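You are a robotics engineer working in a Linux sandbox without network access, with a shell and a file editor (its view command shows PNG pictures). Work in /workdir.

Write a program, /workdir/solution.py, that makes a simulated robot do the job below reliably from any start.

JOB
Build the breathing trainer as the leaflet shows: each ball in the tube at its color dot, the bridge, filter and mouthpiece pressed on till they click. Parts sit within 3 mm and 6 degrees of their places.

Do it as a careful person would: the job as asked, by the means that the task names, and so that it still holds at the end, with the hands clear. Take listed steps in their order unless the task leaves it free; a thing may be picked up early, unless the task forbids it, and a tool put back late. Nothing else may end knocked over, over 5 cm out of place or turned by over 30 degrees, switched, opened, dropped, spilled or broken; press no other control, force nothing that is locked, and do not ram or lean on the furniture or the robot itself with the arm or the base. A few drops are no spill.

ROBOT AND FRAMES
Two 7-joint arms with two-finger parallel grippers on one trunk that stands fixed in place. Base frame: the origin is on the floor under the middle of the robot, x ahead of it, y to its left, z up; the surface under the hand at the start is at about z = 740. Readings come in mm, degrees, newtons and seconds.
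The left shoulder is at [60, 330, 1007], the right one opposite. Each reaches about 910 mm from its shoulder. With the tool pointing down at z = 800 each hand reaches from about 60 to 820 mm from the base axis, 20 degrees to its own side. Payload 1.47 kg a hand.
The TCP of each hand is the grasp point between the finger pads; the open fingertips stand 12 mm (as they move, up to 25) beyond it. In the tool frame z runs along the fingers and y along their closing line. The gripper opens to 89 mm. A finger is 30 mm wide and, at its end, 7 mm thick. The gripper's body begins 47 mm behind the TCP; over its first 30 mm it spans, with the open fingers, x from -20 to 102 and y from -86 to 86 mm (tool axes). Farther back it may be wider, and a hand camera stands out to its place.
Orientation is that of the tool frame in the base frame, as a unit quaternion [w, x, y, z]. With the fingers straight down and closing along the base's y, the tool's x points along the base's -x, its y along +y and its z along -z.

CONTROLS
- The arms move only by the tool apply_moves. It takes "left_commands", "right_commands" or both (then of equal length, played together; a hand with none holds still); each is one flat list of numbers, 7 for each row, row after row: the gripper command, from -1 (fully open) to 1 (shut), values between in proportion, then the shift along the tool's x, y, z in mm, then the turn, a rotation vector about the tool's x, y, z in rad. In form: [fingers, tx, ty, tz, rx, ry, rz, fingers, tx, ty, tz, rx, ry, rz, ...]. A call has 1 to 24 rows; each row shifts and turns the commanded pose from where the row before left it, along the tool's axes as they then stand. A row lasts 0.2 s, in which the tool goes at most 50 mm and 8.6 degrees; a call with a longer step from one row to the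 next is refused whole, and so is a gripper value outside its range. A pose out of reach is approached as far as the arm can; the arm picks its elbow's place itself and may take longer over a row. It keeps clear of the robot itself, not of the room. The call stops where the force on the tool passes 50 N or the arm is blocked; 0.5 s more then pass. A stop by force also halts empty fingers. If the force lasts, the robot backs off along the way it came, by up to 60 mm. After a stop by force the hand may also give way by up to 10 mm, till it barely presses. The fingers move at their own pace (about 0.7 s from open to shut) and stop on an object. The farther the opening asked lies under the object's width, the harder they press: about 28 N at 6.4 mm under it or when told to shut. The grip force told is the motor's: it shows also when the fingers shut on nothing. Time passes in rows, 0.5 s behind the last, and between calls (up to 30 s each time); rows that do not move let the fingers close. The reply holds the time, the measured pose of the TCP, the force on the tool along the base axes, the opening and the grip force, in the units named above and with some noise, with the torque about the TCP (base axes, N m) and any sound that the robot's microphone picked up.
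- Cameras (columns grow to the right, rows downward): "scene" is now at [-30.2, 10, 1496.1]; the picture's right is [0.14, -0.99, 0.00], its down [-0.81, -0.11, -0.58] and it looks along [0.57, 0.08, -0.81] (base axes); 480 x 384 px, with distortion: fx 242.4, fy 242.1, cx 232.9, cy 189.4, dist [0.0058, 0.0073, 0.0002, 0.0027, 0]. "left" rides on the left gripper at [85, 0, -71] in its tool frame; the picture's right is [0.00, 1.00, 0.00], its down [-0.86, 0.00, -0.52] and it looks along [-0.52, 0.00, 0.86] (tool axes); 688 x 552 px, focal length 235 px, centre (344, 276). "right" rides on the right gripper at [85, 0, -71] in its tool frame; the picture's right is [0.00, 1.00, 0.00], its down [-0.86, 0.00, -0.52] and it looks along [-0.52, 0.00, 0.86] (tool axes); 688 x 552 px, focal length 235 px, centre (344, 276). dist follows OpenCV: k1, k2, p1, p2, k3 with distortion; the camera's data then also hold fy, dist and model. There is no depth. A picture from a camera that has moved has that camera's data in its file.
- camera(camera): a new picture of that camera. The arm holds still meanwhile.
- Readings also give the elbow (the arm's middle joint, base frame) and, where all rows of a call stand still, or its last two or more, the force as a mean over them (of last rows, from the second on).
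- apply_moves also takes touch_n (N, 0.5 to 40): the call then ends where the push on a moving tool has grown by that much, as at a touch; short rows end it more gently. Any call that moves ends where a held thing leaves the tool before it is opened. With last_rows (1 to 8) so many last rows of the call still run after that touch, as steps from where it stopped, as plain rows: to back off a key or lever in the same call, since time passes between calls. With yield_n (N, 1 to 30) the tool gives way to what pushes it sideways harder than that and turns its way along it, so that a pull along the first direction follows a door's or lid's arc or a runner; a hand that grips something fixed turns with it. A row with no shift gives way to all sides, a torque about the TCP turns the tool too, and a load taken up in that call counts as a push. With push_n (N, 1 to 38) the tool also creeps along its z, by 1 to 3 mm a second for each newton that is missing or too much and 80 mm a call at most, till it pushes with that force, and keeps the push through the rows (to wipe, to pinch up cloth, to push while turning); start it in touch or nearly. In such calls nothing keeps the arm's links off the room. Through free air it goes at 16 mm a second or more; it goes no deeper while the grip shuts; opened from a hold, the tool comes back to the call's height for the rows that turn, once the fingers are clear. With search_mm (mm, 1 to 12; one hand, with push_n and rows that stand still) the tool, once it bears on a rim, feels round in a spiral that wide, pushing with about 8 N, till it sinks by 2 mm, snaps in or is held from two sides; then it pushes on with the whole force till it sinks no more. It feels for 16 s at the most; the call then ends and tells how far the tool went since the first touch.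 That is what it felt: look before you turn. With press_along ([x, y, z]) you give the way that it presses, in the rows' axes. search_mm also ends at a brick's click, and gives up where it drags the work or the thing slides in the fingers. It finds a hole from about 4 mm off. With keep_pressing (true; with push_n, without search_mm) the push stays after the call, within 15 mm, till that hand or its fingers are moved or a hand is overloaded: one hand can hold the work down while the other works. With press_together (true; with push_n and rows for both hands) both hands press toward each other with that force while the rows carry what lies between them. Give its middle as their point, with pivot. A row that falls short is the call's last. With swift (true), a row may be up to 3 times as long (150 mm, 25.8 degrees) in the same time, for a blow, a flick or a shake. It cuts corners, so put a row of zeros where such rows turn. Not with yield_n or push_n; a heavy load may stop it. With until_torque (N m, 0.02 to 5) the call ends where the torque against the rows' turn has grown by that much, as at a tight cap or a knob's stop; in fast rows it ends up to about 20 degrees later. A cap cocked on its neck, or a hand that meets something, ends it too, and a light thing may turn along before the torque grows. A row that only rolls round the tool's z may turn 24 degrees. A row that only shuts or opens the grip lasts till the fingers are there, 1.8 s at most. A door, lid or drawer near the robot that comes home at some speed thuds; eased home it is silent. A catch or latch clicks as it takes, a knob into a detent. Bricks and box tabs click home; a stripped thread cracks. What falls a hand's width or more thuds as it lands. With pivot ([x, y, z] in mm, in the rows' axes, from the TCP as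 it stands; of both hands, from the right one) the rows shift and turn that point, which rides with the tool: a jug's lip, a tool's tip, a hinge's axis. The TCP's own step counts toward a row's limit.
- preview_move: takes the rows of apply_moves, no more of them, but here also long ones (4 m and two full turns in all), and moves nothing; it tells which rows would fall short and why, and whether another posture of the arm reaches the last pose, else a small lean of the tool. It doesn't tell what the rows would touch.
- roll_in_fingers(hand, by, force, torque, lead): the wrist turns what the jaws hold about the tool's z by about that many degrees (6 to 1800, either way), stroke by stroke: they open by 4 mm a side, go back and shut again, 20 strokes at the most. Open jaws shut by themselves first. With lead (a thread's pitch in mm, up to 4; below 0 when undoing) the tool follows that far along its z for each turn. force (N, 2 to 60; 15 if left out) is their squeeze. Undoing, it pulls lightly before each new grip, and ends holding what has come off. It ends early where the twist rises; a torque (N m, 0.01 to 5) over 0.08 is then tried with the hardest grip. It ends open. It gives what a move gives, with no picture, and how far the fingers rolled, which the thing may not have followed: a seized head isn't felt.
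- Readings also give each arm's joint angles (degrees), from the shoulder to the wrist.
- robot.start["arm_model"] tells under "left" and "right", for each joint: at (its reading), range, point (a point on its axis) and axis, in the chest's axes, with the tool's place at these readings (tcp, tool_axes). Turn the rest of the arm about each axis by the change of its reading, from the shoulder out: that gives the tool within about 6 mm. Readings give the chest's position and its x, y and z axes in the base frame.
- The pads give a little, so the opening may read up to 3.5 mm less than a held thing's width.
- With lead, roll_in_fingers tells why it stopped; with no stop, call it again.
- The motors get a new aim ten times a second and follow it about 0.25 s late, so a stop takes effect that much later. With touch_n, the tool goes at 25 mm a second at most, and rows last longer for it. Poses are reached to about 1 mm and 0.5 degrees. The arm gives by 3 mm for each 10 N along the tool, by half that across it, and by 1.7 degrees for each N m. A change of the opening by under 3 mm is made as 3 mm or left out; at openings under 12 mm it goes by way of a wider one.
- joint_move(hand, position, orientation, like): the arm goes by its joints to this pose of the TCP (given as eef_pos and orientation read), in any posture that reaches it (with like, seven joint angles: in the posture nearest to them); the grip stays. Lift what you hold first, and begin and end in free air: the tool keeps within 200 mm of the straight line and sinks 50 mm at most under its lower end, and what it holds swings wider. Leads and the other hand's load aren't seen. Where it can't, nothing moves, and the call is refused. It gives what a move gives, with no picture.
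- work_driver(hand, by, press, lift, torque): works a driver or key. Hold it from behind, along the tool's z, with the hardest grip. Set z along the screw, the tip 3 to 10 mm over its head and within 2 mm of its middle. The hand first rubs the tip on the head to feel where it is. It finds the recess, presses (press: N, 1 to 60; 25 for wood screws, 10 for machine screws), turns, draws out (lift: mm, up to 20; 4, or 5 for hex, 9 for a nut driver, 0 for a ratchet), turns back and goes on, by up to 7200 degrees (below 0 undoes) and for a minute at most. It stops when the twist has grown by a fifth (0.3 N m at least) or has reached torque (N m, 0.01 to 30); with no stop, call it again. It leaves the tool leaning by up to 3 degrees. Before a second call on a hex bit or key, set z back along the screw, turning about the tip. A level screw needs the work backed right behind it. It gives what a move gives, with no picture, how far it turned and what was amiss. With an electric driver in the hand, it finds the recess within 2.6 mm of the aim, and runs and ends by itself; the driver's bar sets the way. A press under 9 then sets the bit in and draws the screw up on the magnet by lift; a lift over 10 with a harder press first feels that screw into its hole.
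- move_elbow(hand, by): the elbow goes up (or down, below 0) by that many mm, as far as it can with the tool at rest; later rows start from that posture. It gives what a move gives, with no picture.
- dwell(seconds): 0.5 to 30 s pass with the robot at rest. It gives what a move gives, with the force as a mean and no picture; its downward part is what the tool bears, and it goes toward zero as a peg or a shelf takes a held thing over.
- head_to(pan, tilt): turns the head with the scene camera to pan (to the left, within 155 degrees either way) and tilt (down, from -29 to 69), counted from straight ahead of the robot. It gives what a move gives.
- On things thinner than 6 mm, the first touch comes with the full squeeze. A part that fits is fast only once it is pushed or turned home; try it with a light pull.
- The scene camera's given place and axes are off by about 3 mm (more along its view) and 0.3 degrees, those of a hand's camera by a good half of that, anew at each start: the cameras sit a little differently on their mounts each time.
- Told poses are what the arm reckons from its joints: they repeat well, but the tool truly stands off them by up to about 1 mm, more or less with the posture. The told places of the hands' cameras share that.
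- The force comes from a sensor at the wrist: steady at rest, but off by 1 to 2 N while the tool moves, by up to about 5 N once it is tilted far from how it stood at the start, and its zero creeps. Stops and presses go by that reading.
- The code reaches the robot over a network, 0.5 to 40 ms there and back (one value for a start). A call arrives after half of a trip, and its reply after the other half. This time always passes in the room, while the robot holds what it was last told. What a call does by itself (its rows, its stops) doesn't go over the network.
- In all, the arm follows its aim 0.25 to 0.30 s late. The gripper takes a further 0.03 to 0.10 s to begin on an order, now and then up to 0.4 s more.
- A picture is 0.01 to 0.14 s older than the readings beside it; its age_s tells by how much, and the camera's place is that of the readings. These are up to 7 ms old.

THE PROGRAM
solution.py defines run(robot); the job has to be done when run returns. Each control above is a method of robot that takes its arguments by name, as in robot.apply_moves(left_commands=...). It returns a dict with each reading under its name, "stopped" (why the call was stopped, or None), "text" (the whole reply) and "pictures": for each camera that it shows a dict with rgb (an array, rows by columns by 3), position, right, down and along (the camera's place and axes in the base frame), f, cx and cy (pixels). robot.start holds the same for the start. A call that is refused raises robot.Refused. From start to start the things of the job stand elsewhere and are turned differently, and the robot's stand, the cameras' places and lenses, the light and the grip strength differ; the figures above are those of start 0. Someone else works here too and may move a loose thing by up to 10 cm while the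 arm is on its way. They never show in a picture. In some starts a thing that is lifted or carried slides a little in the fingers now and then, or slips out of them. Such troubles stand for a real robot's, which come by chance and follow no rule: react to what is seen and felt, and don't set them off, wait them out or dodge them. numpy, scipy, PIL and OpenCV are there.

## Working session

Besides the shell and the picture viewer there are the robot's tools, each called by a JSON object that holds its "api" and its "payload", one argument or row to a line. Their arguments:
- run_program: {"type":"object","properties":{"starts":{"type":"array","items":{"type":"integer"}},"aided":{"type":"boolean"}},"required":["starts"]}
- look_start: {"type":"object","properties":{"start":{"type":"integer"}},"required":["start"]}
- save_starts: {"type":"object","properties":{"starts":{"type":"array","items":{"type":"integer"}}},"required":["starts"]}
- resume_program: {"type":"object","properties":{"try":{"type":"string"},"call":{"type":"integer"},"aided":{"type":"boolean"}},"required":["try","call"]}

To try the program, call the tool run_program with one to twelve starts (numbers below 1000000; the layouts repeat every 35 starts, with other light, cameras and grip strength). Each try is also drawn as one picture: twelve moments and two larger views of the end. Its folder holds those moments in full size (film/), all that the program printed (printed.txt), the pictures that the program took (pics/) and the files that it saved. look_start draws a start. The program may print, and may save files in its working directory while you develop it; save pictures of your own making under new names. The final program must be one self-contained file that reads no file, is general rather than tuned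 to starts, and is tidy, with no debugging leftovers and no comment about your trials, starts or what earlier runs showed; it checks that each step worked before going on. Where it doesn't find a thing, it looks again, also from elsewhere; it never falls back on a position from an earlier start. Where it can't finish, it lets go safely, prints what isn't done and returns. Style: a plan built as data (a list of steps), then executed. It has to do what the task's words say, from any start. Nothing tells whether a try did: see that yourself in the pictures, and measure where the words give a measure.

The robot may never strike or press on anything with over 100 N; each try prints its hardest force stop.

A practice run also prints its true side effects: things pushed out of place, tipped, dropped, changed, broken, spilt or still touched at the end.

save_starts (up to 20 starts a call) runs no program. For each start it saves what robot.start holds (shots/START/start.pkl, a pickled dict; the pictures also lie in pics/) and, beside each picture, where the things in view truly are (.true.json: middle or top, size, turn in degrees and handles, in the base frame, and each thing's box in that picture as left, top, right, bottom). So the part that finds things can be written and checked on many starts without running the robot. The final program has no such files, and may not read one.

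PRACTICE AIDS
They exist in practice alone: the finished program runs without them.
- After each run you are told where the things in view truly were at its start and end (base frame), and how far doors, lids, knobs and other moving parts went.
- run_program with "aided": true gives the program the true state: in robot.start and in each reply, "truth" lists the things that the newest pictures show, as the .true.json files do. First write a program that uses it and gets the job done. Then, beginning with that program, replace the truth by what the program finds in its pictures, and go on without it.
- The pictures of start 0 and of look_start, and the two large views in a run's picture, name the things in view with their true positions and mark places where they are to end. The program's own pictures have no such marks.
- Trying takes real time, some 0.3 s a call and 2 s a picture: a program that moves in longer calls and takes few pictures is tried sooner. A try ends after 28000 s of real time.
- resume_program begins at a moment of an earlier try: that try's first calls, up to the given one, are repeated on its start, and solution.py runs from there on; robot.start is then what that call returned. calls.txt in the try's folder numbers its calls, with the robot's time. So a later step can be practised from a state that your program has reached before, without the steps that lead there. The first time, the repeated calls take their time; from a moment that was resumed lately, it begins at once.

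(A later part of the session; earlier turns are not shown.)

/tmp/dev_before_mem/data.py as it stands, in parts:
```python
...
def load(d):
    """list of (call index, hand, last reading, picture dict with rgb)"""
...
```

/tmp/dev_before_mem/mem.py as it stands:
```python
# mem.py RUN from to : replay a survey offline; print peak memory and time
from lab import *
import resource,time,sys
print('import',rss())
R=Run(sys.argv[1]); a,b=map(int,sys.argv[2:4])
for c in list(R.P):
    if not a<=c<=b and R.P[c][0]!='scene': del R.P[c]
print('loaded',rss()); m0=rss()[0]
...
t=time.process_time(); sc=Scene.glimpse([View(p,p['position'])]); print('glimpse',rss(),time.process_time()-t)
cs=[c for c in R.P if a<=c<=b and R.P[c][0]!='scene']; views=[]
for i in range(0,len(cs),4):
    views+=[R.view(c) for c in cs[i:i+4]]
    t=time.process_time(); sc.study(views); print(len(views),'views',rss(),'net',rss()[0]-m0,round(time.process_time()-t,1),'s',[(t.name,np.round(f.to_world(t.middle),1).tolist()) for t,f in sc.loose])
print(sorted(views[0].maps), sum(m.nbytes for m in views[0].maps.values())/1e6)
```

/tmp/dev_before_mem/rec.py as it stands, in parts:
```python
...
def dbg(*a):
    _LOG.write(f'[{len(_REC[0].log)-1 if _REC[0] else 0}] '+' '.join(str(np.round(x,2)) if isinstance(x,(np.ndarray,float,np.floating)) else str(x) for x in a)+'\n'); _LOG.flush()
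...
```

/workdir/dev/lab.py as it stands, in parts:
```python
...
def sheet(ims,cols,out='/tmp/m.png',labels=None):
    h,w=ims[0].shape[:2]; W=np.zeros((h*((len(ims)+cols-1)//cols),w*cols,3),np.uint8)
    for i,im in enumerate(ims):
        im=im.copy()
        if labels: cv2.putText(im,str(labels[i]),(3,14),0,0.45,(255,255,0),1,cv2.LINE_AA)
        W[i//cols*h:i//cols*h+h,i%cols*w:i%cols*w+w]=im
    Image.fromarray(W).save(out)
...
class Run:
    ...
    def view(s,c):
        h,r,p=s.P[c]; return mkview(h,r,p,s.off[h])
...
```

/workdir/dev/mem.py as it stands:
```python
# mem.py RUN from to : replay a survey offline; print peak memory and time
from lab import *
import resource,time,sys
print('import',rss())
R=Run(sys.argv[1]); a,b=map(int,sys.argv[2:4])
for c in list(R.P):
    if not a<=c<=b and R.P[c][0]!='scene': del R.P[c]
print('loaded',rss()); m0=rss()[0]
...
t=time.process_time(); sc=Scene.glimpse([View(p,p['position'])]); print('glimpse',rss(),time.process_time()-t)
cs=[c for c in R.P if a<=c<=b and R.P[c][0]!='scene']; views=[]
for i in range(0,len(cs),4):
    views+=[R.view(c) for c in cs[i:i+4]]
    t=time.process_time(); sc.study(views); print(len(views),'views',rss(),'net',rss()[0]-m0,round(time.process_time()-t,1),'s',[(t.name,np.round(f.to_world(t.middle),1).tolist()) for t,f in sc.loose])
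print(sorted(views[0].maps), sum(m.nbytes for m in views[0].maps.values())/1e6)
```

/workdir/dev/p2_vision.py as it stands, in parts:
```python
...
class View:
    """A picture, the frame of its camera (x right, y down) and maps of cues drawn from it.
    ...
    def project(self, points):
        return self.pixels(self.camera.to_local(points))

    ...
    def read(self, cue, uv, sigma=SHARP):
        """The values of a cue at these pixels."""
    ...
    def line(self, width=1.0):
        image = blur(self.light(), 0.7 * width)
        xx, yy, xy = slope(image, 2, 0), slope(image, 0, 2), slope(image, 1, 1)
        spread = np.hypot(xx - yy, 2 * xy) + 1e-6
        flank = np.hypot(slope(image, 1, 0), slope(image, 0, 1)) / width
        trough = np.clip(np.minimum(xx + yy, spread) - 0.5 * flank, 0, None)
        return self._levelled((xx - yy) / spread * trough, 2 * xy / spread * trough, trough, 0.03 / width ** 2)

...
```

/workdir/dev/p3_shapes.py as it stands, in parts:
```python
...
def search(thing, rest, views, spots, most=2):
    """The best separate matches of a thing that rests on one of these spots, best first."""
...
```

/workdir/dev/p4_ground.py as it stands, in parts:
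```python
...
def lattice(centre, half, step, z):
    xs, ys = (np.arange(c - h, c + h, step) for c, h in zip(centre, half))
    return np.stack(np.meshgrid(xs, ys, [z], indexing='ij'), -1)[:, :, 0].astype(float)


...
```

```bash
cd /workdir && ls runs/026_start300/pics | head -5; (cat solution.py; echo "KINDS=('tube','ball','bridge','filter','mouthpiece'); TIMES=1"; cat dev/drop.py) > /tmp/sol_drop.py; R=026_start300; timeout 550 dev/py dev/replay.py $R /tmp/sol_drop.py;  paste -d'\n' <(grep -E "in hand|\] base|seated|host|hover|edges" runs/$R/dbg.txt | cut -c1-130) <(grep -E "in hand|\] base|seated|host|hover|edges" /tmp/replay/dbg.txt | cut -c1-130) | grep -v '^$' | head -60
```

```text
000_left.json
000_left.png
000_right.json
000_right.png
000_scene.json
tube at the red dot: the left arm dropped it on purpose
tube at the yellow dot: the left arm dropped it on purpose
tube at the green dot: the tube is not to be seen
tube at the green dot: the tube is not to be seen
tube at the green dot: the tube is not to be seen
not done: tube at the green dot
red ball in its tube: the right arm dropped it on purpose
diverged: call 476: apply_moves, recorded dwell
peak MB 330 cpu 239
[23] base [408.15 -79.4  749.  ] 0.07 0.69
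[23] base [408.18 -79.4  749.  ] -0.01 0.69
[31] hover mouthpiece [ 548.72 -353.06  751.7 ] -155.47 90.87 shift 2.51 score 0.53
[31] hover mouthpiece [ 548.78 -353.01  751.77] -155.48 90.89 shift 3.09 score 0.53
[56] hover mouthpiece [ 448.65 -225.46  761.19] -57.77 93.92 shift 2.19 score 0.47
[56] hover mouthpiece [ 448.73 -225.47  761.06] -58.04 93.67 shift 2.27 score 0.47
[67] in hand mouthpiece foot off [ 2.31  0.42 -0.07] turn [0.38 0.68 1.97] score 0.2 0.19 w 23.6 
[67] in hand mouthpiece foot off [ 2.24  0.39 -0.11] turn [0.33 0.59 1.62] score 0.2 0.19 w 23.6 
[82] hover tube [483.83 -29.14 801.5 ] 0.0 0.0 shift 0.24 score 0.42
[82] hover tube [483.85 -29.12 801.5 ] 0.0 0.0 shift 0.18 score 0.42
[112] base [408.06 -79.37 749.  ] 0.18 0.7
[112] base [408.12 -79.38 749.  ] 0.04 0.7
[119] hover tube [358.03  45.35 801.5 ] 0.0 0.0 shift 0.96 score 0.35
[119] hover tube [358.02  45.41 801.5 ] 0.0 0.0 shift 0.93 score 0.35
[129] in hand tube foot off [0.06 0.32 0.12] turn [ 0.19  0.24 -0.  ] score 0.34 0.35 w 27.6 
[129] in hand tube foot off [0.01 0.34 0.12] turn [0.2  0.23 0.  ] score 0.34 0.35 w 27.6 
[129] base [408.35 -79.59 749.  ] 0.44 0.77
[129] base [408.34 -79.58 749.  ] 0.4 0.77
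[133] in hand tube foot off [-0.01 -0.03 -0.06] turn [-0.01  0.01 -0.  ] score 0.34 0.34 w 27.6 
[133] in hand tube foot off [-0.02 -0.04 -0.04] turn [-0.02  0.02  0.  ] score 0.34 0.34 w 27.6 
[133] base [408.85 -79.07 749.  ] 0.27 0.77
[133] base [408.82 -79.05 749.  ] 0.26 0.77
[145] seated tube at the red dot [ 0.21 -0.14  0.  ] 0.0 0.29
[145] seated tube at the red dot [ 0.2  -0.15  0.  ] 0.0 0.29
[150] hover tube [383.82 115.31 801.5 ] 0.0 0.0 shift 0.82 score 0.43
[150] hover tube [383.82 115.32 801.5 ] 0.0 0.0 shift 0.8 score 0.43
[180] base [408.06 -79.32 749.  ] 0.07 0.68
[180] base [408.09 -79.32 749.  ] 0.01 0.68
[200] base [407.87 -79.59 749.  ] 0.04 0.71
[200] base [407.87 -79.57 749.  ] 0.03 0.71
[220] base [408.04 -79.49 749.  ] 0.07 0.72
[220] base [408.06 -79.44 749.  ] 0.03 0.72
[230] hover tube [210.39 100.95 756.76] 6.62 83.52 shift 3.63 score 0.27
[230] hover tube [210.38 100.99 756.78] 6.65 83.54 shift 3.59 score 0.27
[242] in hand tube foot off [ 1.32 -0.88  0.  ] turn [-0.53 -0.48  0.  ] score 0.28 0.28 w 26.8 
[242] in hand tube foot off [ 1.31 -0.74 -0.03] turn [-0.44 -0.5  -0.  ] score 0.28 0.28 w 26.8 
[256] hover tube [410.44  94.87 801.5 ] 89.98 0.0 shift 0.67 score 0.41
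[256] hover tube [410.43  94.88 801.5 ] 89.99 0.0 shift 0.67 score 0.41
[261] hover tube [410.08  95.13 801.5 ] 89.98 0.0 shift 0.44 score 0.38
[261] hover tube [410.08  95.15 801.5 ] 89.99 0.0 shift 0.44 score 0.38
[271] in hand tube foot off [ 0.22 -0.47  0.08] turn [-0.22  0.13 -0.  ] score 0.35 0.36 w 27.2 
[271] in hand tube foot off [ 0.2  -0.43  0.1 ] turn [-0.17  0.12 -0.  ] score 0.35 0.36 w 27.2 
[271] base [407.9  -79.75 749.  ] 0.3 0.77
[271] base [407.9  -79.74 749.  ] 0.29 0.77
[275] in hand tube foot off [-0.06  0.1   0.08] turn [ 0.06 -0.01 -0.  ] score 0.37 0.38 w 27.2 
[275] in hand tube foot off [-0.06  0.07  0.05] turn [-0.01  0.   -0.  ] score 0.37 0.37 w 27.2 
[275] base [408.2  -79.08 749.  ] 0.21 0.79
[275] base [408.21 -79.08 749.  ] 0.21 0.8
[287] seated tube at the yellow dot [-0.12 -0.44  0.  ] 0.0 0.32
[287] seated tube at the yellow dot [-0.15 -0.43  0.  ] 0.0 0.32
[308] base [407.99 -79.44 749.  ] 0.04 0.68
[308] base [408.02 -79.49 749.  ] -0.01 0.68
[328] base [407.82 -79.64 749.  ] -0.01 0.7
[328] base [407.84 -79.61 749.  ] -0.05 0.7
[348] base [407.96 -79.55 749.  ] -0.08 0.71
[348] base [407.96 -79.53 749.  ] -0.04 0.71
[369] base [408.11 -79.51 749.  ] -0.0 0.68
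[369] base [408.11 -79.45 749.  ] 0.01 0.68
[389] base [407.94 -79.77 749.  ] -0.04 0.71
[389] base [407.96 -79.77 749.  ] -0.07 0.71
```

```bash
cd /workdir
grep -l -E "left the tool|slipped" runs/*/printed.txt | while read f; do d=$(dirname $f); echo "== $d"; grep -B3 -A1 -E "SETBACK.*(left the tool|slipped)" $d/dbg.txt | cut -c1-170; done; grep -c SLID runs/02[345]*/dbg.txt | grep -v ':0'
```

```text
== runs/010_start72
[311] grasp filter left cost 0.06 [333.25  -2.14 803.7 ] 45.0 10 38 [ 0.    0.   20.46] refused 0
[312] travel left [333.25  -2.14 850.2 ] 45.0 10 over 850.2 [ 12.5   5.3  42.3 133.  -18.   46.4 -67.2]
[314] closed 20.8 [-0.95 -1.06 -0.4 ] [-0.2 -0.6  0.3]
[316] SETBACK the left arm stopped: stopped in row 1 (left hand): the held thing left the tool; the commanded pose is now the measured one
[320] travel left [ 378.24   81.7  1000.  ] 35.0 0 over 1000.0 [  11.2  -15.4   24.3  126.1    6.9   68.  -113. ]
== runs/016_start109
[296] closed 23.6 [-0.5   0.69 -1.09] [0.7 0.4 0.4]
[298] spot True [389.74 -44.28 791.5 ] -30.0 48.18 0.95
[299] travel right [374.51 -35.49 812.04] -30.0 48.18 [-43.3 -48.9 107.1 139.8  -2.5  30.5 -79.6]
[301] SETBACK the mouthpiece has slipped out
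[305] travel right [ 329.74   10.72 1000.  ] -35.0 0 [ -13.4  -16.2   59.3  119.4   14.6   69.8 -105.4]
--
[332] travel right [431.76 -73.77 828.7 ] -35.25 -35 [  13.9   22.2    8.1  114.5   28.3   66.9 -139.5]
[334] closed 23.2 [-0.06  0.07  0.4 ] [-0.4  0.4  1.4]
[336] spot True [284.4  115.43 791.5 ] -240.0 49.76 3.93
[337] SETBACK the right arm stopped: stopped in row 13 (right hand): the held thing left the tool; the commanded pose is now the measured one
[341] travel right [ 324.4    10.43 1000.  ] -35.0 0 [ 29.3  -8.9  21.7 120.3   3.3  68.4 -95.7]
== runs/023_start225
[253] travel left [354.84  90.24 823.7 ] 89.3 0 [ -0.3  -3.2  39.7 146.6   3.3  35.6 -54.2]
[255] closed 32.0 [ 0.06 -0.44 -0.14] [ 0.4 -0.2 -0.2]
[256] stance [np.float64(24.05737909066796), np.float64(27.723565869380124)]
[257] SETBACK the left arm stopped in row 6 (left hand): the held thing left the tool; the commanded pose is now the measured one
[261] travel left [ 378.3   179.45 1000.  ] 35.0 0 [   4.6  -25.7   17.7  135.     8.2   69.6 -127.1]
== runs/023_start241
[65] travel right [ 476.91 -115.31  825.5 ] -62.22 35 [110.9  59.2 -76.8 122.7  29.7  51.1 -99.1]
[67] closed 23.6 [ 0.49 -0.09  0.59] [ 0.4 -0.4  0.1]
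[69] spot True [ 468.69 -103.83  791.5 ] -90.0 -57.79 4.65
[70] SETBACK the right arm stopped in row 14 (right hand): the held thing left the tool; the commanded pose is now the measured one
[74] travel right [ 328.69  -88.83 1000.  ] -35.0 0 [ 77.9 -26.6 -30.8 133.1 -14.1  70.6 -90.2]
--
[435] travel right [ 471.27 -272.41  820.3 ] -70.71 -55 [  -4.8   27.1  -10.6  116.5   47.4   81.9 -152.2]
[437] closed 24.0 [ 0.13 -0.19  0.56] [0.8 0.2 0.7]
[439] spot True [ 409.48 -124.36  791.5 ] -240.0 45.93 5.35
[441] SETBACK the right arm stopped in row 5 (right hand): the held thing left the tool; the commanded pose is now the measured one
[446] travel right [ 329.48  -89.36 1000.  ] -35.0 0 [  28.3  -22.7   11.9  133.4    4.6   69.  -107.2]
== runs/026_start305
[303] travel left [300.99 -36.29 825.9 ] -24.66 35 [ -31.5  -24.9   92.3  155.5  -28.4   -4.6 -108.5]
[305] closed 26.6 [ 0.01 -0.41 -0.46] [-0.2 -0.3 -0.7]
[307] spot True [289.52  75.66 801.5 ] 30.0 -54.73 7.34
[308] SETBACK the left arm stopped in row 24 (left hand): the held thing left the tool; the commanded pose is now the measured one
[312] travel left [ 329.52   30.66 1000.  ] 35.0 0 [ -13.7  -25.3   53.3  125.1   21.    72.  -115. ]
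runs/024_start227/dbg.txt:1
runs/025_start235/dbg.txt:1
```

```bash
cd /workdir && python - <<'E'
import glob,re
for d in sorted(glob.glob('runs/0[12]*')):
    try: L=open(d+'/dbg.txt').read().splitlines()
    except: continue
    g=None
    for i,l in enumerate(L):
        if '] grasp ' in l: g=l
        if '] spot ' in l and g and 'closed' in ' '.join(L[max(0,i-2):i]):
            rest=L[i+1:i+6]; out='ok'
            for r in rest:
                if 'SETBACK' in r: out='SLIP '+r.split('SETBACK')[1][:40]; break
                if '] down' in r: break
            ih=[r for r in rest if 'in hand' in r]
            m=re.search(r'grasp (\w+) (\w+) cost (\S+) \[(.*?)\] (\S+) (\S+) (\S+) \[(.*?)\]',g)
            cl=[x for x in L[max(0,i-2):i] if 'closed' in x][0].split('closed')[1].split(']')[0]
            if m: print(d[5:],m[1][:5],m[2][0],'z',m[4].split()[2],'tilt',m[6],'contact',m[8].split()[0],m[8].split()[2],'|',cl,'|',l.split()[2],out, ih[0].split('foot off')[1].split('score')[0] if ih else '')
E
```

```text
014_start105 mouth r z 779.59 tilt -45 contact -7.22 17.13 |  24.1 [ 0.31 -0.77  0.61 | True ok  [-1.62  0.23  0.09] turn [-0.05  0.11  0.88] 
016_start106 mouth r z 781.45 tilt 25 contact 1.99 18.84 |  24.8 [-0.15  0.35  1.15 | True ok  [ 1.78 -0.39 -0.01] turn [-0.24  3.    0.75] 
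016_start109 mouth r z 780.79 tilt -45 contact -7.22 17.13 |  23.6 [-0.5   0.69 -1.09 | True SLIP  the mouthpiece has slipped out 
016_start109 mouth r z 785.5 tilt -35 contact -5.41 18.2 |  23.2 [-0.06  0.07  0.4  | True SLIP  the right arm stopped: stopped in row 1 
016_start109 mouth r z 780.16 tilt -45 contact -7.22 17.13 |  23.6 [0.33 0.01 0.44 | True ok  [2.87 0.01 0.07] turn [-0.17 -0.09 -0.55] 
016_start129 tube l z 770.71 tilt 9 contact 0. 16. |  27.6 [ 0.26 -0.59 -0.41 | True ok  [ 0.36  0.09 -0.26] turn [ 0.2   0.59 -0.  ] 
016_start129 mouth r z 769.62 tilt -9 contact 0. 16.15 |  23.9 [-1.21 -0.79 -0.72 | False ok 
016_start129 mouth r z 781.45 tilt 35 contact 5.41 18.2 |  23.9 [ 0.19 -0.17  0.65 | True ok  [5.35 0.69 0.25] turn [ 0.08 -5.41  0.87] 
016_start134 tube l z 852.76 tilt 0 contact 0. 11.76 |  28.1 [-0.18 -0.96  0.44 | True ok  [-0.11  0.08  2.16] turn [ 0.03 -0.26 -0.  ] 
016_start134 tube l z 852.76 tilt 0 contact 0. 11.76 |  28.1 [-0.39 -0.94  0.14 | True ok  [0.21 0.22 0.22] turn [0.13 0.52 0.  ] 
016_start134 tube l z 852.76 tilt 0 contact 0. 11.76 |  28.1 [0.44 0.16 0.14 | True ok  [-0.11 -0.44  0.14] turn [-0.28  0.19 -0.  ] 
016_start134 tube l z 852.76 tilt 0 contact 0. 11.76 |  27.8 [ 0.63 -0.41  0.24 | True ok  [-0.16  0.17  2.39] turn [ 0.09 -0.33  0.  ] 
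016_start134 tube l z 852.76 tilt 0 contact 0. 11.76 |  27.8 [-0.05 -0.87 -0.06 | True ok  [-0.26  0.42  2.02] turn [ 0.24 -0.14 -0.  ] 
016_start134 tube l z 852.76 tilt 0 contact 0. 11.76 |  27.8 [-0.07 -0.43 -0.06 | True ok  [-0.15 -0.02  2.48] turn [-0.01 -0.13  0.  ] 
018_start107 mouth r z 785.96 tilt 35 contact 5.41 18.2 |  23.7 [0.07 0.33 0.44 | True ok  [ 1.84 -0.08  0.16] turn [-0.22 -4.09 -0.01] 
018_start164 tube l z 770.34 tilt 9 contact 0. 16. |  27.7 [-0.42 -0.05 -0.04 | True ok  [ 0.17  0.05 -0.39] turn [ 0.14 -0.01  0.  ] 
018_start164 mouth r z 768.09 tilt -55 contact -9.81 17.5 |  24.1 [-0.56  0.75 -0.79 | True ok  [-0.89 -0.21 -0.12] turn [-0.18 -1.61 -1.  ] 
018_start169 mouth r z 770.43 tilt -35 contact -5.41 18.2 |  23.9 [-0.23  0.95 -0.13 | False ok 
018_start169 mouth r z 783.12 tilt 35 contact 5.41 18.2 |  23.9 [ 0.4  -0.03 -0.12 | True ok  [  0.77  -0.55 -10.98] turn [-0.65 -0.59  0.96] 
019_start215 mouth r z 773.54 tilt 35 contact 5.41 18.2 |  26.8 [ 0.73 -0.01 -0.24 | True SLIP  the mouthpiece does not show in the fin  [ 3.75  0.54 -4.88] turn [ 0.36 -7.42  0.69] 
019_start216 mouth r z 781.23 tilt 35 contact 7.59 19.72 |  24.0 [-0.1   0.44  0.27 | True ok  [ 1.17 -0.14  0.16] turn [-0.19 -0.72 -1.09] 
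019_start217 mouth r z 780.55 tilt 35 contact 5.41 18.2 |  23.6 [ 0.65 -0.25  0.35 | True ok  [ 0.81 -0.01  0.04] turn [-0.07  2.   -0.42] 
019_start218 mouth r z 781.01 tilt -45 contact -12.17 22.08 |  23.2 [ 0.22 -0.48  0.69 | True ok  [ 0.83 -0.23 -0.38] turn [-0.21  0.47  0.95] 
019_start237 mouth r z 787.92 tilt -45 contact -12.17 22.08 |  23.6 [-1.26  0.65  0.28 | True ok  [ 0.97 -0.19 -0.07] turn [-0.51 -0.42 -0.21] 
019_start237 tube l z 774.26 tilt 35 contact 7.59 19.57 |  27.0 [ 0.05 -0.36  0.14 | True ok  [-0.54  0.1   0.23] turn [ 0.06  0.32 -0.  ] 
023_start219 mouth r z 773.56 tilt -45 contact -12.17 22.08 |  23.1 [-0.67  0.27 -0.16 | True ok  [ 0.31 -0.05  0.09] turn [-0.13 -1.12  1.25] 
023_start220 mouth r z 779.22 tilt -35 contact -5.41 18.2 |  24.0 [-0.7   0.46  0.18 | True ok  [-0.4  -0.23  0.16] turn [-0.31  0.07 -1.34] 
023_start221 mouth r z 770.96 tilt -45 contact -7.22 17.13 |  24.1 [0.44 0.12 0.44 | True ok  [1.98 0.21 0.31] turn [ 0.17 -0.83 -7.29] 
023_start222 mouth r z 778.91 tilt 45 contact 7.22 17.13 |  24.1 [ 1.04  0.15 -0.61 | True ok  [1.86 0.22 0.37] turn [ 0.22 -1.53 -2.43] 
023_start223 mouth r z 780.8 tilt -45 contact -8.99 18.9 |  23.1 [0.08 0.72 0.4  | True ok  [ 1.28 -0.22 -0.06] turn [-0.37  0.26 -6.13] 
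023_start224 mouth r z 781.01 tilt 35 contact 7.59 19.72 |  24.1 [-0.2   0.04  0.29 | True ok  [-1.49  0.23  0.38] turn [ 0.19  1.13 -0.24] 
023_start225 mouth r z 770.79 tilt 35 contact 5.41 18.2 |  24.1 [0.03 0.13 0.11 | True ok  [-1.88  0.31  0.3 ] turn [-0.03  1.08  1.44] 
023_start241 mouth r z 780.88 tilt -35 contact -7.59 19.62 |  27.2 [-0.02 -0.17  0.02 | False ok 
023_start241 mouth r z 780.31 tilt 35 contact 5.41 18.2 |  23.6 [ 0.49 -0.09  0.59 | True SLIP  the right arm stopped in row 14 (right  
023_start241 tube l z 772.29 tilt -35 contact -5.41 18.05 |  27.2 [0.95 0.99 0.61 | True ok  [0.7  0.02 0.26] turn [-0.07 -1.46  0.  ] 
023_start241 mouth r z 771.98 tilt 35 contact 5.41 18.2 |  24.0 [ 0.07  0.29 -0.08 | True ok  [-1.87  0.4   0.19] turn [0.01 1.11 1.96] 
023_start241 mouth r z 772.14 tilt -55 contact -8.29 15.32 |  24.0 [ 0.13 -0.19  0.56 | True SLIP  the right arm stopped in row 5 (right h 
023_start241 mouth r z 781.72 tilt 35 contact 5.41 18.2 |  25.2 [-0.15  0.19  0.38 | True ok  [-2.1  -0.17  0.05] turn [-0.5   1.15 -1.8 ] 
024_start226 mouth r z 780.96 tilt -45 contact -7.22 17.13 |  23.2 [ 0.05  0.23 -0.26 | True ok  [ 2.15 -0.05  0.05] turn [ 0.13 -1.28 -1.3 ] 
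024_start227 mouth r z 779.08 tilt 35 contact 7.59 19.72 |  23.9 [-0.16  0.36 -0.38 | True ok  [  2.35   0.36 -12.24] turn [-0.18 -4.23  7.36] 
024_start228 mouth r z 780.19 tilt 35 contact 5.41 18.2 |  23.9 [-0.33  0.15  0.01 | True ok  [-0.27 -0.02  0.27] turn [-0.13  0.26 -1.39] 
024_start230 mouth r z 770.11 tilt -45 contact -7.22 17.13 |  24.2 [0.11 0.24 0.19 | True ok  [ 0.35 -0.42  0.07] turn [-0.67  0.04  0.82] 
024_start231 mouth r z 771.42 tilt -45 contact -7.22 17.13 |  23.5 [0.31 0.12 1.18 | True ok  [ 0.85  0.14 -0.05] turn [ 0.29 -1.24 -4.51] 
024_start232 mouth r z 780.65 tilt -45 contact -7.22 17.13 |  23.2 [ 0.63  0.21 -0.25 | True ok  [1.67 0.06 0.03] turn [-0.13 -1.36 -0.85] 
024_start233 mouth r z 779.94 tilt 25 contact 1.99 18.84 |  23.9 [-0.3   0.09  0.26 | False ok 
024_start233 mouth r z 778.23 tilt -45 contact -7.22 17.13 |  23.9 [ 0.15 -0.26  0.97 | True ok  [ 1.2   0.04 -0.37] turn [ 0.26 -0.57  8.18] 
025_start235 mouth r z 769.5 tilt -45 contact -7.22 17.13 |  24.8 [-0.62 -0.16  1.2  | True ok  [ 1.42  0.45 -0.24] turn [ 0.23 -0.89  5.97] 
025_start236 mouth r z 770.74 tilt -45 contact -7.22 17.13 |  23.2 [ 0.14  0.75 -1.24 | True ok  [0.89 0.14 0.32] turn [ 0.07 -1.01 -8.36] 
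025_start238 mouth r z 780.15 tilt -45 contact -8.99 18.9 |  23.2 [-0.04 -0.31 -0.05 | True ok  [ 1.77 -0.1   0.11] turn [ 0.08 -1.36  1.02] 
025_start240 mouth r z 779.92 tilt 35 contact 5.41 18.2 |  23.2 [ 0.2   0.27 -0.32 | True ok  [-1.51 -0.47  0.23] turn [-0.2   1.4   0.58] 
025_start242 mouth r z 781.72 tilt -45 contact -7.22 17.13 |  23.2 [ 0.4  -0.09  0.78 | True ok  [ 1.46 -0.    0.03] turn [-0.22 -0.94 -0.48] 
025_start243 mouth r z 772.33 tilt -55 contact -8.29 15.32 |  24.3 [ 0.12 -0.47 -0.23 | True ok  [ 1.39 -0.42  0.01] turn [-0.8  -0.69 -8.68] 
025_start244 mouth r z 769.68 tilt -17 contact 0. 17.89 |  27.2 [ 0.01  0.11 -0.28 | False ok 
025_start244 mouth r z 779.61 tilt 35 contact 5.41 18.2 |  23.6 [-0.14 -0.29 -0.31 | True ok  [-0.86 -0.65  0.36] turn [-0.58  1.38 -1.93] 
026_start300 mouth r z 770.03 tilt -25 contact -1.99 18.74 |  27.2 [0.14 0.17 0.17 | False ok 
026_start300 mouth r z 778.79 tilt -45 contact -7.22 17.13 |  23.6 [ 0.08 -0.62  0.31 | True ok  [ 2.31  0.42 -0.07] turn [0.38 0.68 1.97] 
026_start300 tube l z 770.64 tilt 35 contact 5.41 18.05 |  27.2 [-1.57 -0.11  0.36 | True ok  [ 1.32 -0.88  0.  ] turn [-0.53 -0.48  0.  ] 
026_start300 mouth r z 779.73 tilt -45 contact -7.22 17.13 |  23.6 [-0.97 -0.08  0.37 | True ok  [ 1.28  0.21 -0.38] turn [ 0.28 -0.67 -1.11] 
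026_start301 mouth r z 782.9 tilt 25 contact 10.27 22.71 |  23.6 [ 0.29 -0.34 -0.3  | True ok  [-0.3  -0.5   0.24] turn [-0.2   0.2   2.48] 
026_start301 tube l z 771.1 tilt 35 contact 5.41 18.05 |  27.2 [ 1.32 -0.03 -1.   | True ok  [ 1.17 -0.15  0.17] turn [-0.16 -0.53 -0.  ] 
026_start302 mouth r z 780.07 tilt -45 contact -7.22 17.13 |  23.1 [-0.28 -0.59 -0.37 | True ok  [ 1.3 -0.1 -0. ] turn [-0.1  -0.98 -0.22] 
026_start303 mouth r z 782.72 tilt -35 contact -5.41 18.09 |  26.4 [-0.09  0.01 -0.52 | False ok 
026_start303 mouth r z 779.03 tilt -45 contact -7.22 17.13 |  23.7 [ 0.41 -0.08 -0.23 | True ok  [0.62 0.23 0.09] turn [ 0.31 -0.79 -3.65] 
026_start303 tube l z 778.36 tilt -55 contact -9.81 17.35 |  28.0 [-0.04 -0.88 -1.46 | True ok  [-2.33  0.15  0.62] turn [ 0.24 -0.12  0.  ] 
026_start303 tube r z 780. tilt -45 contact -7.22 16.98 |  27.2 [ 0.66 -0.87 -0.8  | True ok  [-1.28  0.02  0.09] turn [-0.08 -0.68 -0.  ] 
026_start304 mouth r z 773.67 tilt 9 contact 0. 16.15 |  23.2 [-0.16  0.5   0.83 | False ok 
026_start304 mouth r z 780.42 tilt 35 contact 5.41 18.2 |  23.9 [0.82 0.87 0.28 | True ok  [-0.13  0.5   0.49] turn [ 0.62 -0.14 -1.49] 
026_start304 tube l z 772.28 tilt 35 contact 5.41 18.05 |  28.1 [ 0.83 -0.14  1.82 | True ok  [ 1.64 -0.02 -0.56] turn [ 0.01 -0.06 -0.  ] 
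026_start305 mouth r z 770.39 tilt -45 contact -7.22 17.13 |  24.8 [-0.17 -0.11 -0.09 | True ok  [ 2.19 -0.42  3.26] turn [-0.72 -2.92 -6.14] 
026_start305 tube l z 781.06 tilt 35 contact 5.41 18.05 |  26.6 [ 0.01 -0.41 -0.46 | True SLIP  the left arm stopped in row 24 (left ha 
026_start305 mouth l z 772.24 tilt -55 contact -8.29 15.32 |  24.1 [-0.95 -0.52  0.86 | True ok  [ 0.6  -0.01 -0.24] turn [ 0.24 -0.23  3.37] 
```

```bash
cd /workdir && cat > /tmp/lost.py <<'E'
from lab import *
import re
for s in (300,301,303,305):
    d=f'/workdir/runs/026_start{s}'; log=pickle.load(open(d+'/rec.pkl','rb')); L=open(d+'/dbg.txt').read().splitlines()
    seen=set()
    for l in L:
        m=re.match(r'\[(\d+)\] SETBACK (the (.*) is not to be seen|no way to take the (.*))',l)
        if not m: continue
        c=int(m[1]); name=m[3] or m[4]
        if name in seen: continue
        seen.add(name); T={}
        for n,k,r in log[max(0,c-62):c+1]:
            if isinstance(r,dict):
                for t in r.get('truth',[]):
                    if name.split()[-1] in t['name'].lower() or t['name'].lower().startswith('base'): T[t['name'],tuple(np.round(np.array(t['centre'])/4))]=t
        print(s,c,m[2])
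        for t in T.values(): print('     ',t['name'],t['centre'],t.get('size'),{k:v for k,v in t.items() if k not in('name','centre','size','box')})
E
dev/py /tmp/lost.py 2>&1 | cut -c1-200
```

```text
300 287 the tube is not to be seen
      air tube [212.0, 100.0, 757.0] [28.0, 28.0, 105.0] {'yaw': -77.0, 'tilt': 97, 'foot_top_z': [731.0, 783.0]}
      air tube [132.0, 261.0, 754.0] [28.0, 28.0, 105.0] {'yaw': 160.0, 'tilt': 90, 'foot_top_z': [736.0, 771.0]}
      air tube [429.0, -63.0, 817.0] [28.0, 28.0, 105.0] {'yaw': -112.0, 'tilt': 0, 'foot_top_z': [765.0, 870.0]}
      air tube [212.0, 100.0, 775.0] [28.0, 28.0, 105.0] {'yaw': -77.0, 'tilt': 97, 'foot_top_z': [749.0, 801.0]}
      air tube [381.0, 101.0, 926.0] [28.0, 28.0, 105.0] {'yaw': -53.0, 'tilt': 11, 'foot_top_z': [870.0, 981.0]}
      air tube [410.0, 94.0, 849.0] [28.0, 28.0, 105.0] {'yaw': -45.0, 'tilt': 1, 'foot_top_z': [797.0, 902.0]}
      air tube [410.0, 94.0, 807.0] [28.0, 28.0, 105.0] {'yaw': -45.0, 'tilt': 1, 'foot_top_z': [755.0, 860.0]}
      air tube [410.0, 95.0, 802.0] [28.0, 28.0, 105.0] {'yaw': -45.0, 'tilt': 0, 'foot_top_z': [749.0, 854.0]}
      air tube [410.0, 95.0, 819.0] [28.0, 28.0, 105.0] {'yaw': -45.0, 'tilt': 0, 'foot_top_z': [767.0, 872.0]}
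      air tube [463.0, -97.0, 937.0] [28.0, 28.0, 105.0] {'yaw': 16.0, 'tilt': 0, 'foot_top_z': [884.0, 989.0]}
      air tube [462.0, -97.0, 838.0] [28.0, 28.0, 105.0] {'yaw': 16.0, 'tilt': 0, 'foot_top_z': [786.0, 891.0]}
      air tube [427.0, -96.0, 840.0] [28.0, 28.0, 105.0] {'yaw': 16.0, 'tilt': 1, 'foot_top_z': [787.0, 892.0]}
      air tube [427.0, -97.0, 829.0] [28.0, 28.0, 105.0] {'yaw': 16.0, 'tilt': 1, 'foot_top_z': [776.0, 881.0]}
      air tube [428.0, -97.0, 817.0] [28.0, 28.0, 105.0] {'yaw': 16.0, 'tilt': 0, 'foot_top_z': [765.0, 870.0]}
300 574 the yellow ball is not to be seen
      float ball [429.0, -63.0, 776.0] [22.0, 22.0, 22.0] {'yaw': -176.0, 'tilt': 82, 'foot_top_z': [763.0, 789.0]}
      float ball [388.0, -99.0, 776.0] [22.0, 22.0, 22.0] {'yaw': 135.0, 'tilt': 67, 'foot_top_z': [758.0, 793.0]}
      float ball [285.0, -253.0, 760.0] [22.0, 22.0, 22.0] {'yaw': -133.0, 'tilt': 0, 'foot_top_z': [749.0, 771.0]}
300 757 the bridge is not to be seen
      top bridge [316.0, -13.0, 765.0] [136.0, 32.0, 21.0] {'yaw': -86.0, 'tilt': 90, 'foot_top_z': [749.0, 781.0]}
301 258 the tube is not to be seen
      air tube [428.0, 37.0, 817.0] [28.0, 28.0, 105.0] {'yaw': 92.0, 'tilt': 0, 'foot_top_z': [765.0, 870.0]}
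      air tube [241.0, 24.0, 768.0] [28.0, 28.0, 105.0] {'yaw': -100.0, 'tilt': 107, 'foot_top_z': [737.0, 800.0]}
      air tube [201.0, 377.0, 754.0] [28.0, 28.0, 105.0] {'yaw': -74.0, 'tilt': 90, 'foot_top_z': [736.0, 771.0]}
      air tube [202.0, 377.0, 772.0] [28.0, 28.0, 105.0] {'yaw': -74.0, 'tilt': 90, 'foot_top_z': [755.0, 789.0]}
      air tube [290.0, 173.0, 824.0] [28.0, 28.0, 105.0] {'yaw': -15.0, 'tilt': 179, 'foot_top_z': [772.0, 877.0]}
      air tube [290.0, 175.0, 825.0] [28.0, 28.0, 105.0] {'yaw': -14.0, 'tilt': 179, 'foot_top_z': [772.0, 877.0]}
      air tube [290.0, 175.0, 810.0] [28.0, 28.0, 105.0] {'yaw': -14.0, 'tilt': 179, 'foot_top_z': [757.0, 862.0]}
      air tube [289.0, 175.0, 802.0] [28.0, 28.0, 105.0] {'yaw': -14.0, 'tilt': 180, 'foot_top_z': [749.0, 854.0]}
      air tube [290.0, 175.0, 820.0] [28.0, 28.0, 105.0] {'yaw': -14.0, 'tilt': 180, 'foot_top_z': [767.0, 872.0]}
      air tube [462.0, 3.0, 937.0] [28.0, 28.0, 105.0] {'yaw': 15.0, 'tilt': 180, 'foot_top_z': [884.0, 989.0]}
      air tube [462.0, 3.0, 841.0] [28.0, 28.0, 105.0] {'yaw': 15.0, 'tilt': 180, 'foot_top_z': [788.0, 893.0]}
      air tube [427.0, 4.0, 839.0] [28.0, 28.0, 105.0] {'yaw': 15.0, 'tilt': 180, 'foot_top_z': [787.0, 892.0]}
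      air tube [427.0, 3.0, 828.0] [28.0, 28.0, 105.0] {'yaw': 15.0, 'tilt': 180, 'foot_top_z': [776.0, 881.0]}
      air tube [428.0, 3.0, 817.0] [28.0, 28.0, 105.0] {'yaw': 15.0, 'tilt': 180, 'foot_top_z': [765.0, 870.0]}
301 499 no way to take the yellow ball
      float ball [363.0, -183.0, 760.0] [22.0, 22.0, 22.0] {'yaw': 112.0, 'tilt': 21, 'foot_top_z': [745.0, 776.0]}
      float ball [351.0, 206.0, 760.0] [22.0, 22.0, 22.0] {'yaw': -110.0, 'tilt': 1, 'foot_top_z': [749.0, 771.0]}
      float ball [265.0, -155.0, 760.0] [22.0, 22.0, 22.0] {'yaw': -150.0, 'tilt': 0, 'foot_top_z': [749.0, 771.0]}
      float ball [363.0, -183.0, 778.0] [22.0, 22.0, 22.0] {'yaw': 112.0, 'tilt': 21, 'foot_top_z': [763.0, 794.0]}
      float ball [395.0, 36.0, 896.0] [22.0, 22.0, 22.0] {'yaw': 112.0, 'tilt': 21, 'foot_top_z': [881.0, 911.0]}
      float ball [429.0, 38.0, 895.0] [22.0, 22.0, 22.0] {'yaw': 111.0, 'tilt': 20, 'foot_top_z': [880.0, 911.0]}
      float ball [429.0, 38.0, 881.0] [22.0, 22.0, 22.0] {'yaw': 111.0, 'tilt': 20, 'foot_top_z': [865.0, 896.0]}
      float ball [429.0, 38.0, 776.0] [22.0, 22.0, 22.0] {'yaw': 112.0, 'tilt': 24, 'foot_top_z': [760.0, 792.0]}
      float ball [351.0, 207.0, 777.0] [22.0, 22.0, 22.0] {'yaw': -110.0, 'tilt': 1, 'foot_top_z': [767.0, 788.0]}
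      float ball [371.0, 109.0, 760.0] [22.0, 22.0, 22.0] {'yaw': 164.0, 'tilt': 25, 'foot_top_z': [744.0, 776.0]}
301 617 the green ball is not to be seen
      float ball [429.0, 38.0, 776.0] [22.0, 22.0, 22.0] {'yaw': 112.0, 'tilt': 24, 'foot_top_z': [760.0, 792.0]}
      float ball [371.0, 109.0, 760.0] [22.0, 22.0, 22.0] {'yaw': 164.0, 'tilt': 25, 'foot_top_z': [744.0, 776.0]}
      float ball [394.0, -32.0, 776.0] [22.0, 22.0, 22.0] {'yaw': -105.0, 'tilt': 0, 'foot_top_z': [765.0, 787.0]}
301 743 no way to take the bridge
      top bridge [309.0, -34.0, 760.0] [136.0, 32.0, 21.0] {'yaw': 90.0, 'tilt': 0, 'foot_top_z': [749.0, 770.0]}
      top bridge [309.0, -34.0, 777.0] [136.0, 32.0, 21.0] {'yaw': 90.0, 'tilt': 0, 'foot_top_z': [767.0, 788.0]}
      top bridge [335.0, -46.0, 759.0] [136.0, 32.0, 21.0] {'yaw': 89.0, 'tilt': 0, 'foot_top_z': [749.0, 770.0]}
301 874 the filter is not to be seen
      air filter [278.0, -46.0, 769.0] [46.0, 46.0, 39.0] {'yaw': 52.0, 'tilt': 132, 'foot_top_z': [735.0, 803.0]}
303 293 the tube is not to be seen
      air tube [407.0, 172.0, 763.0] [28.0, 28.0, 105.0] {'yaw': -20.0, 'tilt': 90, 'foot_top_z': [744.0, 782.0]}
      air tube [322.0, -28.0, 771.0] [28.0, 28.0, 105.0] {'yaw': -63.0, 'tilt': 99, 'foot_top_z': [746.0, 796.0]}
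      air tube [429.0, 37.0, 817.0] [28.0, 28.0, 105.0] {'yaw': -62.0, 'tilt': 0, 'foot_top_z': [765.0, 870.0]}
      air tube [407.0, 172.0, 781.0] [28.0, 28.0, 105.0] {'yaw': -20.0, 'tilt': 90, 'foot_top_z': [762.0, 800.0]}
      air tube [381.0, -36.0, 924.0] [28.0, 28.0, 105.0] {'yaw': -137.0, 'tilt': 36, 'foot_top_z': [870.0, 977.0]}
      air tube [388.0, -205.0, 822.0] [28.0, 28.0, 105.0] {'yaw': 178.0, 'tilt': 0, 'foot_top_z': [770.0, 875.0]}
      air tube [390.0, -206.0, 822.0] [28.0, 28.0, 105.0] {'yaw': 178.0, 'tilt': 0, 'foot_top_z': [770.0, 875.0]}
      air tube [390.0, -206.0, 810.0] [28.0, 28.0, 105.0] {'yaw': 178.0, 'tilt': 0, 'foot_top_z': [757.0, 862.0]}
      air tube [390.0, -206.0, 802.0] [28.0, 28.0, 105.0] {'yaw': 178.0, 'tilt': 0, 'foot_top_z': [749.0, 854.0]}
      air tube [390.0, -205.0, 802.0] [28.0, 28.0, 105.0] {'yaw': 178.0, 'tilt': 0, 'foot_top_z': [749.0, 854.0]}
      air tube [390.0, -204.0, 819.0] [28.0, 28.0, 105.0] {'yaw': 178.0, 'tilt': 0, 'foot_top_z': [767.0, 872.0]}
      air tube [439.0, -66.0, 932.0] [28.0, 28.0, 105.0] {'yaw': 38.0, 'tilt': 0, 'foot_top_z': [880.0, 985.0]}
      air tube [463.0, 4.0, 935.0] [28.0, 28.0, 105.0] {'yaw': -32.0, 'tilt': 0, 'foot_top_z': [883.0, 988.0]}
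      air tube [464.0, 2.0, 935.0] [28.0, 28.0, 105.0] {'yaw': -32.0, 'tilt': 0, 'foot_top_z': [882.0, 988.0]}
      air tube [463.0, 4.0, 839.0] [28.0, 28.0, 105.0] {'yaw': -32.0, 'tilt': 0, 'foot_top_z': [787.0, 892.0]}
      air tube [427.0, 3.0, 839.0] [28.0, 28.0, 105.0] {'yaw': -32.0, 'tilt': 0, 'foot_top_z': [786.0, 891.0]}
      air tube [427.0, 3.0, 828.0] [28.0, 28.0, 105.0] {'yaw': -32.0, 'tilt': 0, 'foot_top_z': [775.0, 880.0]}
      air tube [427.0, 3.0, 817.0] [28.0, 28.0, 105.0] {'yaw': -32.0, 'tilt': 0, 'foot_top_z': [765.0, 870.0]}
303 517 the red ball is not to be seen
      float ball [218.0, -417.0, 751.0] [22.0, 22.0, 22.0] {'yaw': -166.0, 'tilt': 68, 'foot_top_z': [733.0, 769.0]}
      float ball [291.0, 202.0, 760.0] [22.0, 22.0, 22.0] {'yaw': -47.0, 'tilt': 0, 'foot_top_z': [749.0, 771.0]}
      float ball [156.0, -546.0, 645.0] [22.0, 22.0, 22.0] {'yaw': 28.0, 'tilt': 169, 'foot_top_z': [632.0, 658.0]}
      float ball [50.0, -599.0, 11.0] [22.0, 22.0, 22.0] {'yaw': 25.0, 'tilt': 129, 'foot_top_z': [-5.0, 27.0]}
      float ball [44.0, -603.0, 11.0] [22.0, 22.0, 22.0] {'yaw': 31.0, 'tilt': 163, 'foot_top_z': [-4.0, 25.0]}
      float ball [314.0, -89.0, 760.0] [22.0, 22.0, 22.0] {'yaw': 72.0, 'tilt': 0, 'foot_top_z': [749.0, 771.0]}
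303 674 the yellow ball is not to be seen
      float ball [44.0, -603.0, 11.0] [22.0, 22.0, 22.0] {'yaw': 31.0, 'tilt': 163, 'foot_top_z': [-4.0, 25.0]}
      float ball [386.0, 10.0, 776.0] [22.0, 22.0, 22.0] {'yaw': 112.0, 'tilt': 163, 'foot_top_z': [761.0, 790.0]}
      float ball [314.0, -89.0, 760.0] [22.0, 22.0, 22.0] {'yaw': 72.0, 'tilt': 0, 'foot_top_z': [749.0, 771.0]}
303 968 the filter is not to be seen
      air filter [174.0, 15.0, 756.0] [46.0, 46.0, 39.0] {'yaw': -83.0, 'tilt': 148, 'foot_top_z': [726.0, 786.0]}
      air filter [171.0, 15.0, 755.0] [46.0, 46.0, 39.0] {'yaw': -82.0, 'tilt': 152, 'foot_top_z': [725.0, 784.0]}
      air filter [170.0, 15.0, 754.0] [46.0, 46.0, 39.0] {'yaw': -82.0, 'tilt': 154, 'foot_top_z': [725.0, 783.0]}
      air filter [173.0, 16.0, 746.0] [46.0, 46.0, 39.0] {'yaw': -77.0, 'tilt': 177, 'foot_top_z': [725.0, 767.0]}
303 1064 the mouthpiece is not to be seen
      hose mouthpiece [172.0, -50.0, 743.0] [27.0, 27.0, 85.0] {'yaw': -180.0, 'tilt': 93, 'foot_top_z': [725.0, 761.0]}
      hose mouthpiece [172.0, -51.0, 727.0] [27.0, 27.0, 85.0] {'yaw': -161.0, 'tilt': 128, 'foot_top_z': [686.0, 768.0]}
      hose mouthpiece [172.0, -53.0, 724.0] [27.0, 27.0, 85.0] {'yaw': -157.0, 'tilt': 136, 'foot_top_z': [680.0, 768.0]}
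      hose mouthpiece [172.0, -54.0, 724.0] [27.0, 27.0, 85.0] {'yaw': -157.0, 'tilt': 137, 'foot_top_z': [680.0, 767.0]}
      hose mouthpiece [172.0, -70.0, 713.0] [27.0, 27.0, 85.0] {'yaw': -143.0, 'tilt': 180, 'foot_top_z': [671.0, 756.0]}
305 208 the tube is not to be seen
      air tube [429.0, -63.0, 817.0] [28.0, 28.0, 105.0] {'yaw': -111.0, 'tilt': 0, 'foot_top_z': [765.0, 870.0]}
      air tube [323.0, -113.0, 783.0] [28.0, 28.0, 105.0] {'yaw': 104.0, 'tilt': 86, 'foot_top_z': [759.0, 807.0]}
      air tube [310.0, -41.0, 763.0] [28.0, 28.0, 105.0] {'yaw': -115.0, 'tilt': 90, 'foot_top_z': [745.0, 780.0]}
305 585 the yellow ball is not to be seen
      float ball [428.0, -63.0, 776.0] [22.0, 22.0, 22.0] {'yaw': 9.0, 'tilt': 15, 'foot_top_z': [762.0, 790.0]}
      float ball [390.0, -90.0, 776.0] [22.0, 22.0, 22.0] {'yaw': -31.0, 'tilt': 9, 'foot_top_z': [763.0, 789.0]}
      float ball [347.0, -289.0, 760.0] [22.0, 22.0, 22.0] {'yaw': 97.0, 'tilt': 73, 'foot_top_z': [745.0, 774.0]}
```

```bash
cd /workdir && cat > /tmp/tab.py <<'E'
from lab import *
ims=[]
for s,cs in ((300,None),(303,None),(301,None)):
    R=Run(f'026_start{s}')
    c=[c for c in R.P if R.P[c][0]=='scene'][0]; p=R.P[c][2]; v=View(p,p['position'])
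    g=lattice((350,0),(350,750),2.5,740)[::-1,::-1]
    ims.append(cv2.remap(v.raw,v.project(g),None,cv2.INTER_LINEAR))
    for x in (100,200,300): cv2.line(ims[-1],(0,int((700-x)/2.5)),(30,int((700-x)/2.5)),(255,0,0))
R=Run('026_start300')
for c in [c for c in R.P if 330<c<349][:3]:
    v=R.view(c); ims.append(cv2.remap(v.raw,v.project(g),None,cv2.INTER_LINEAR))
sheet(ims,2)
E
dev/py /tmp/tab.py
```

```text
(no output)
```

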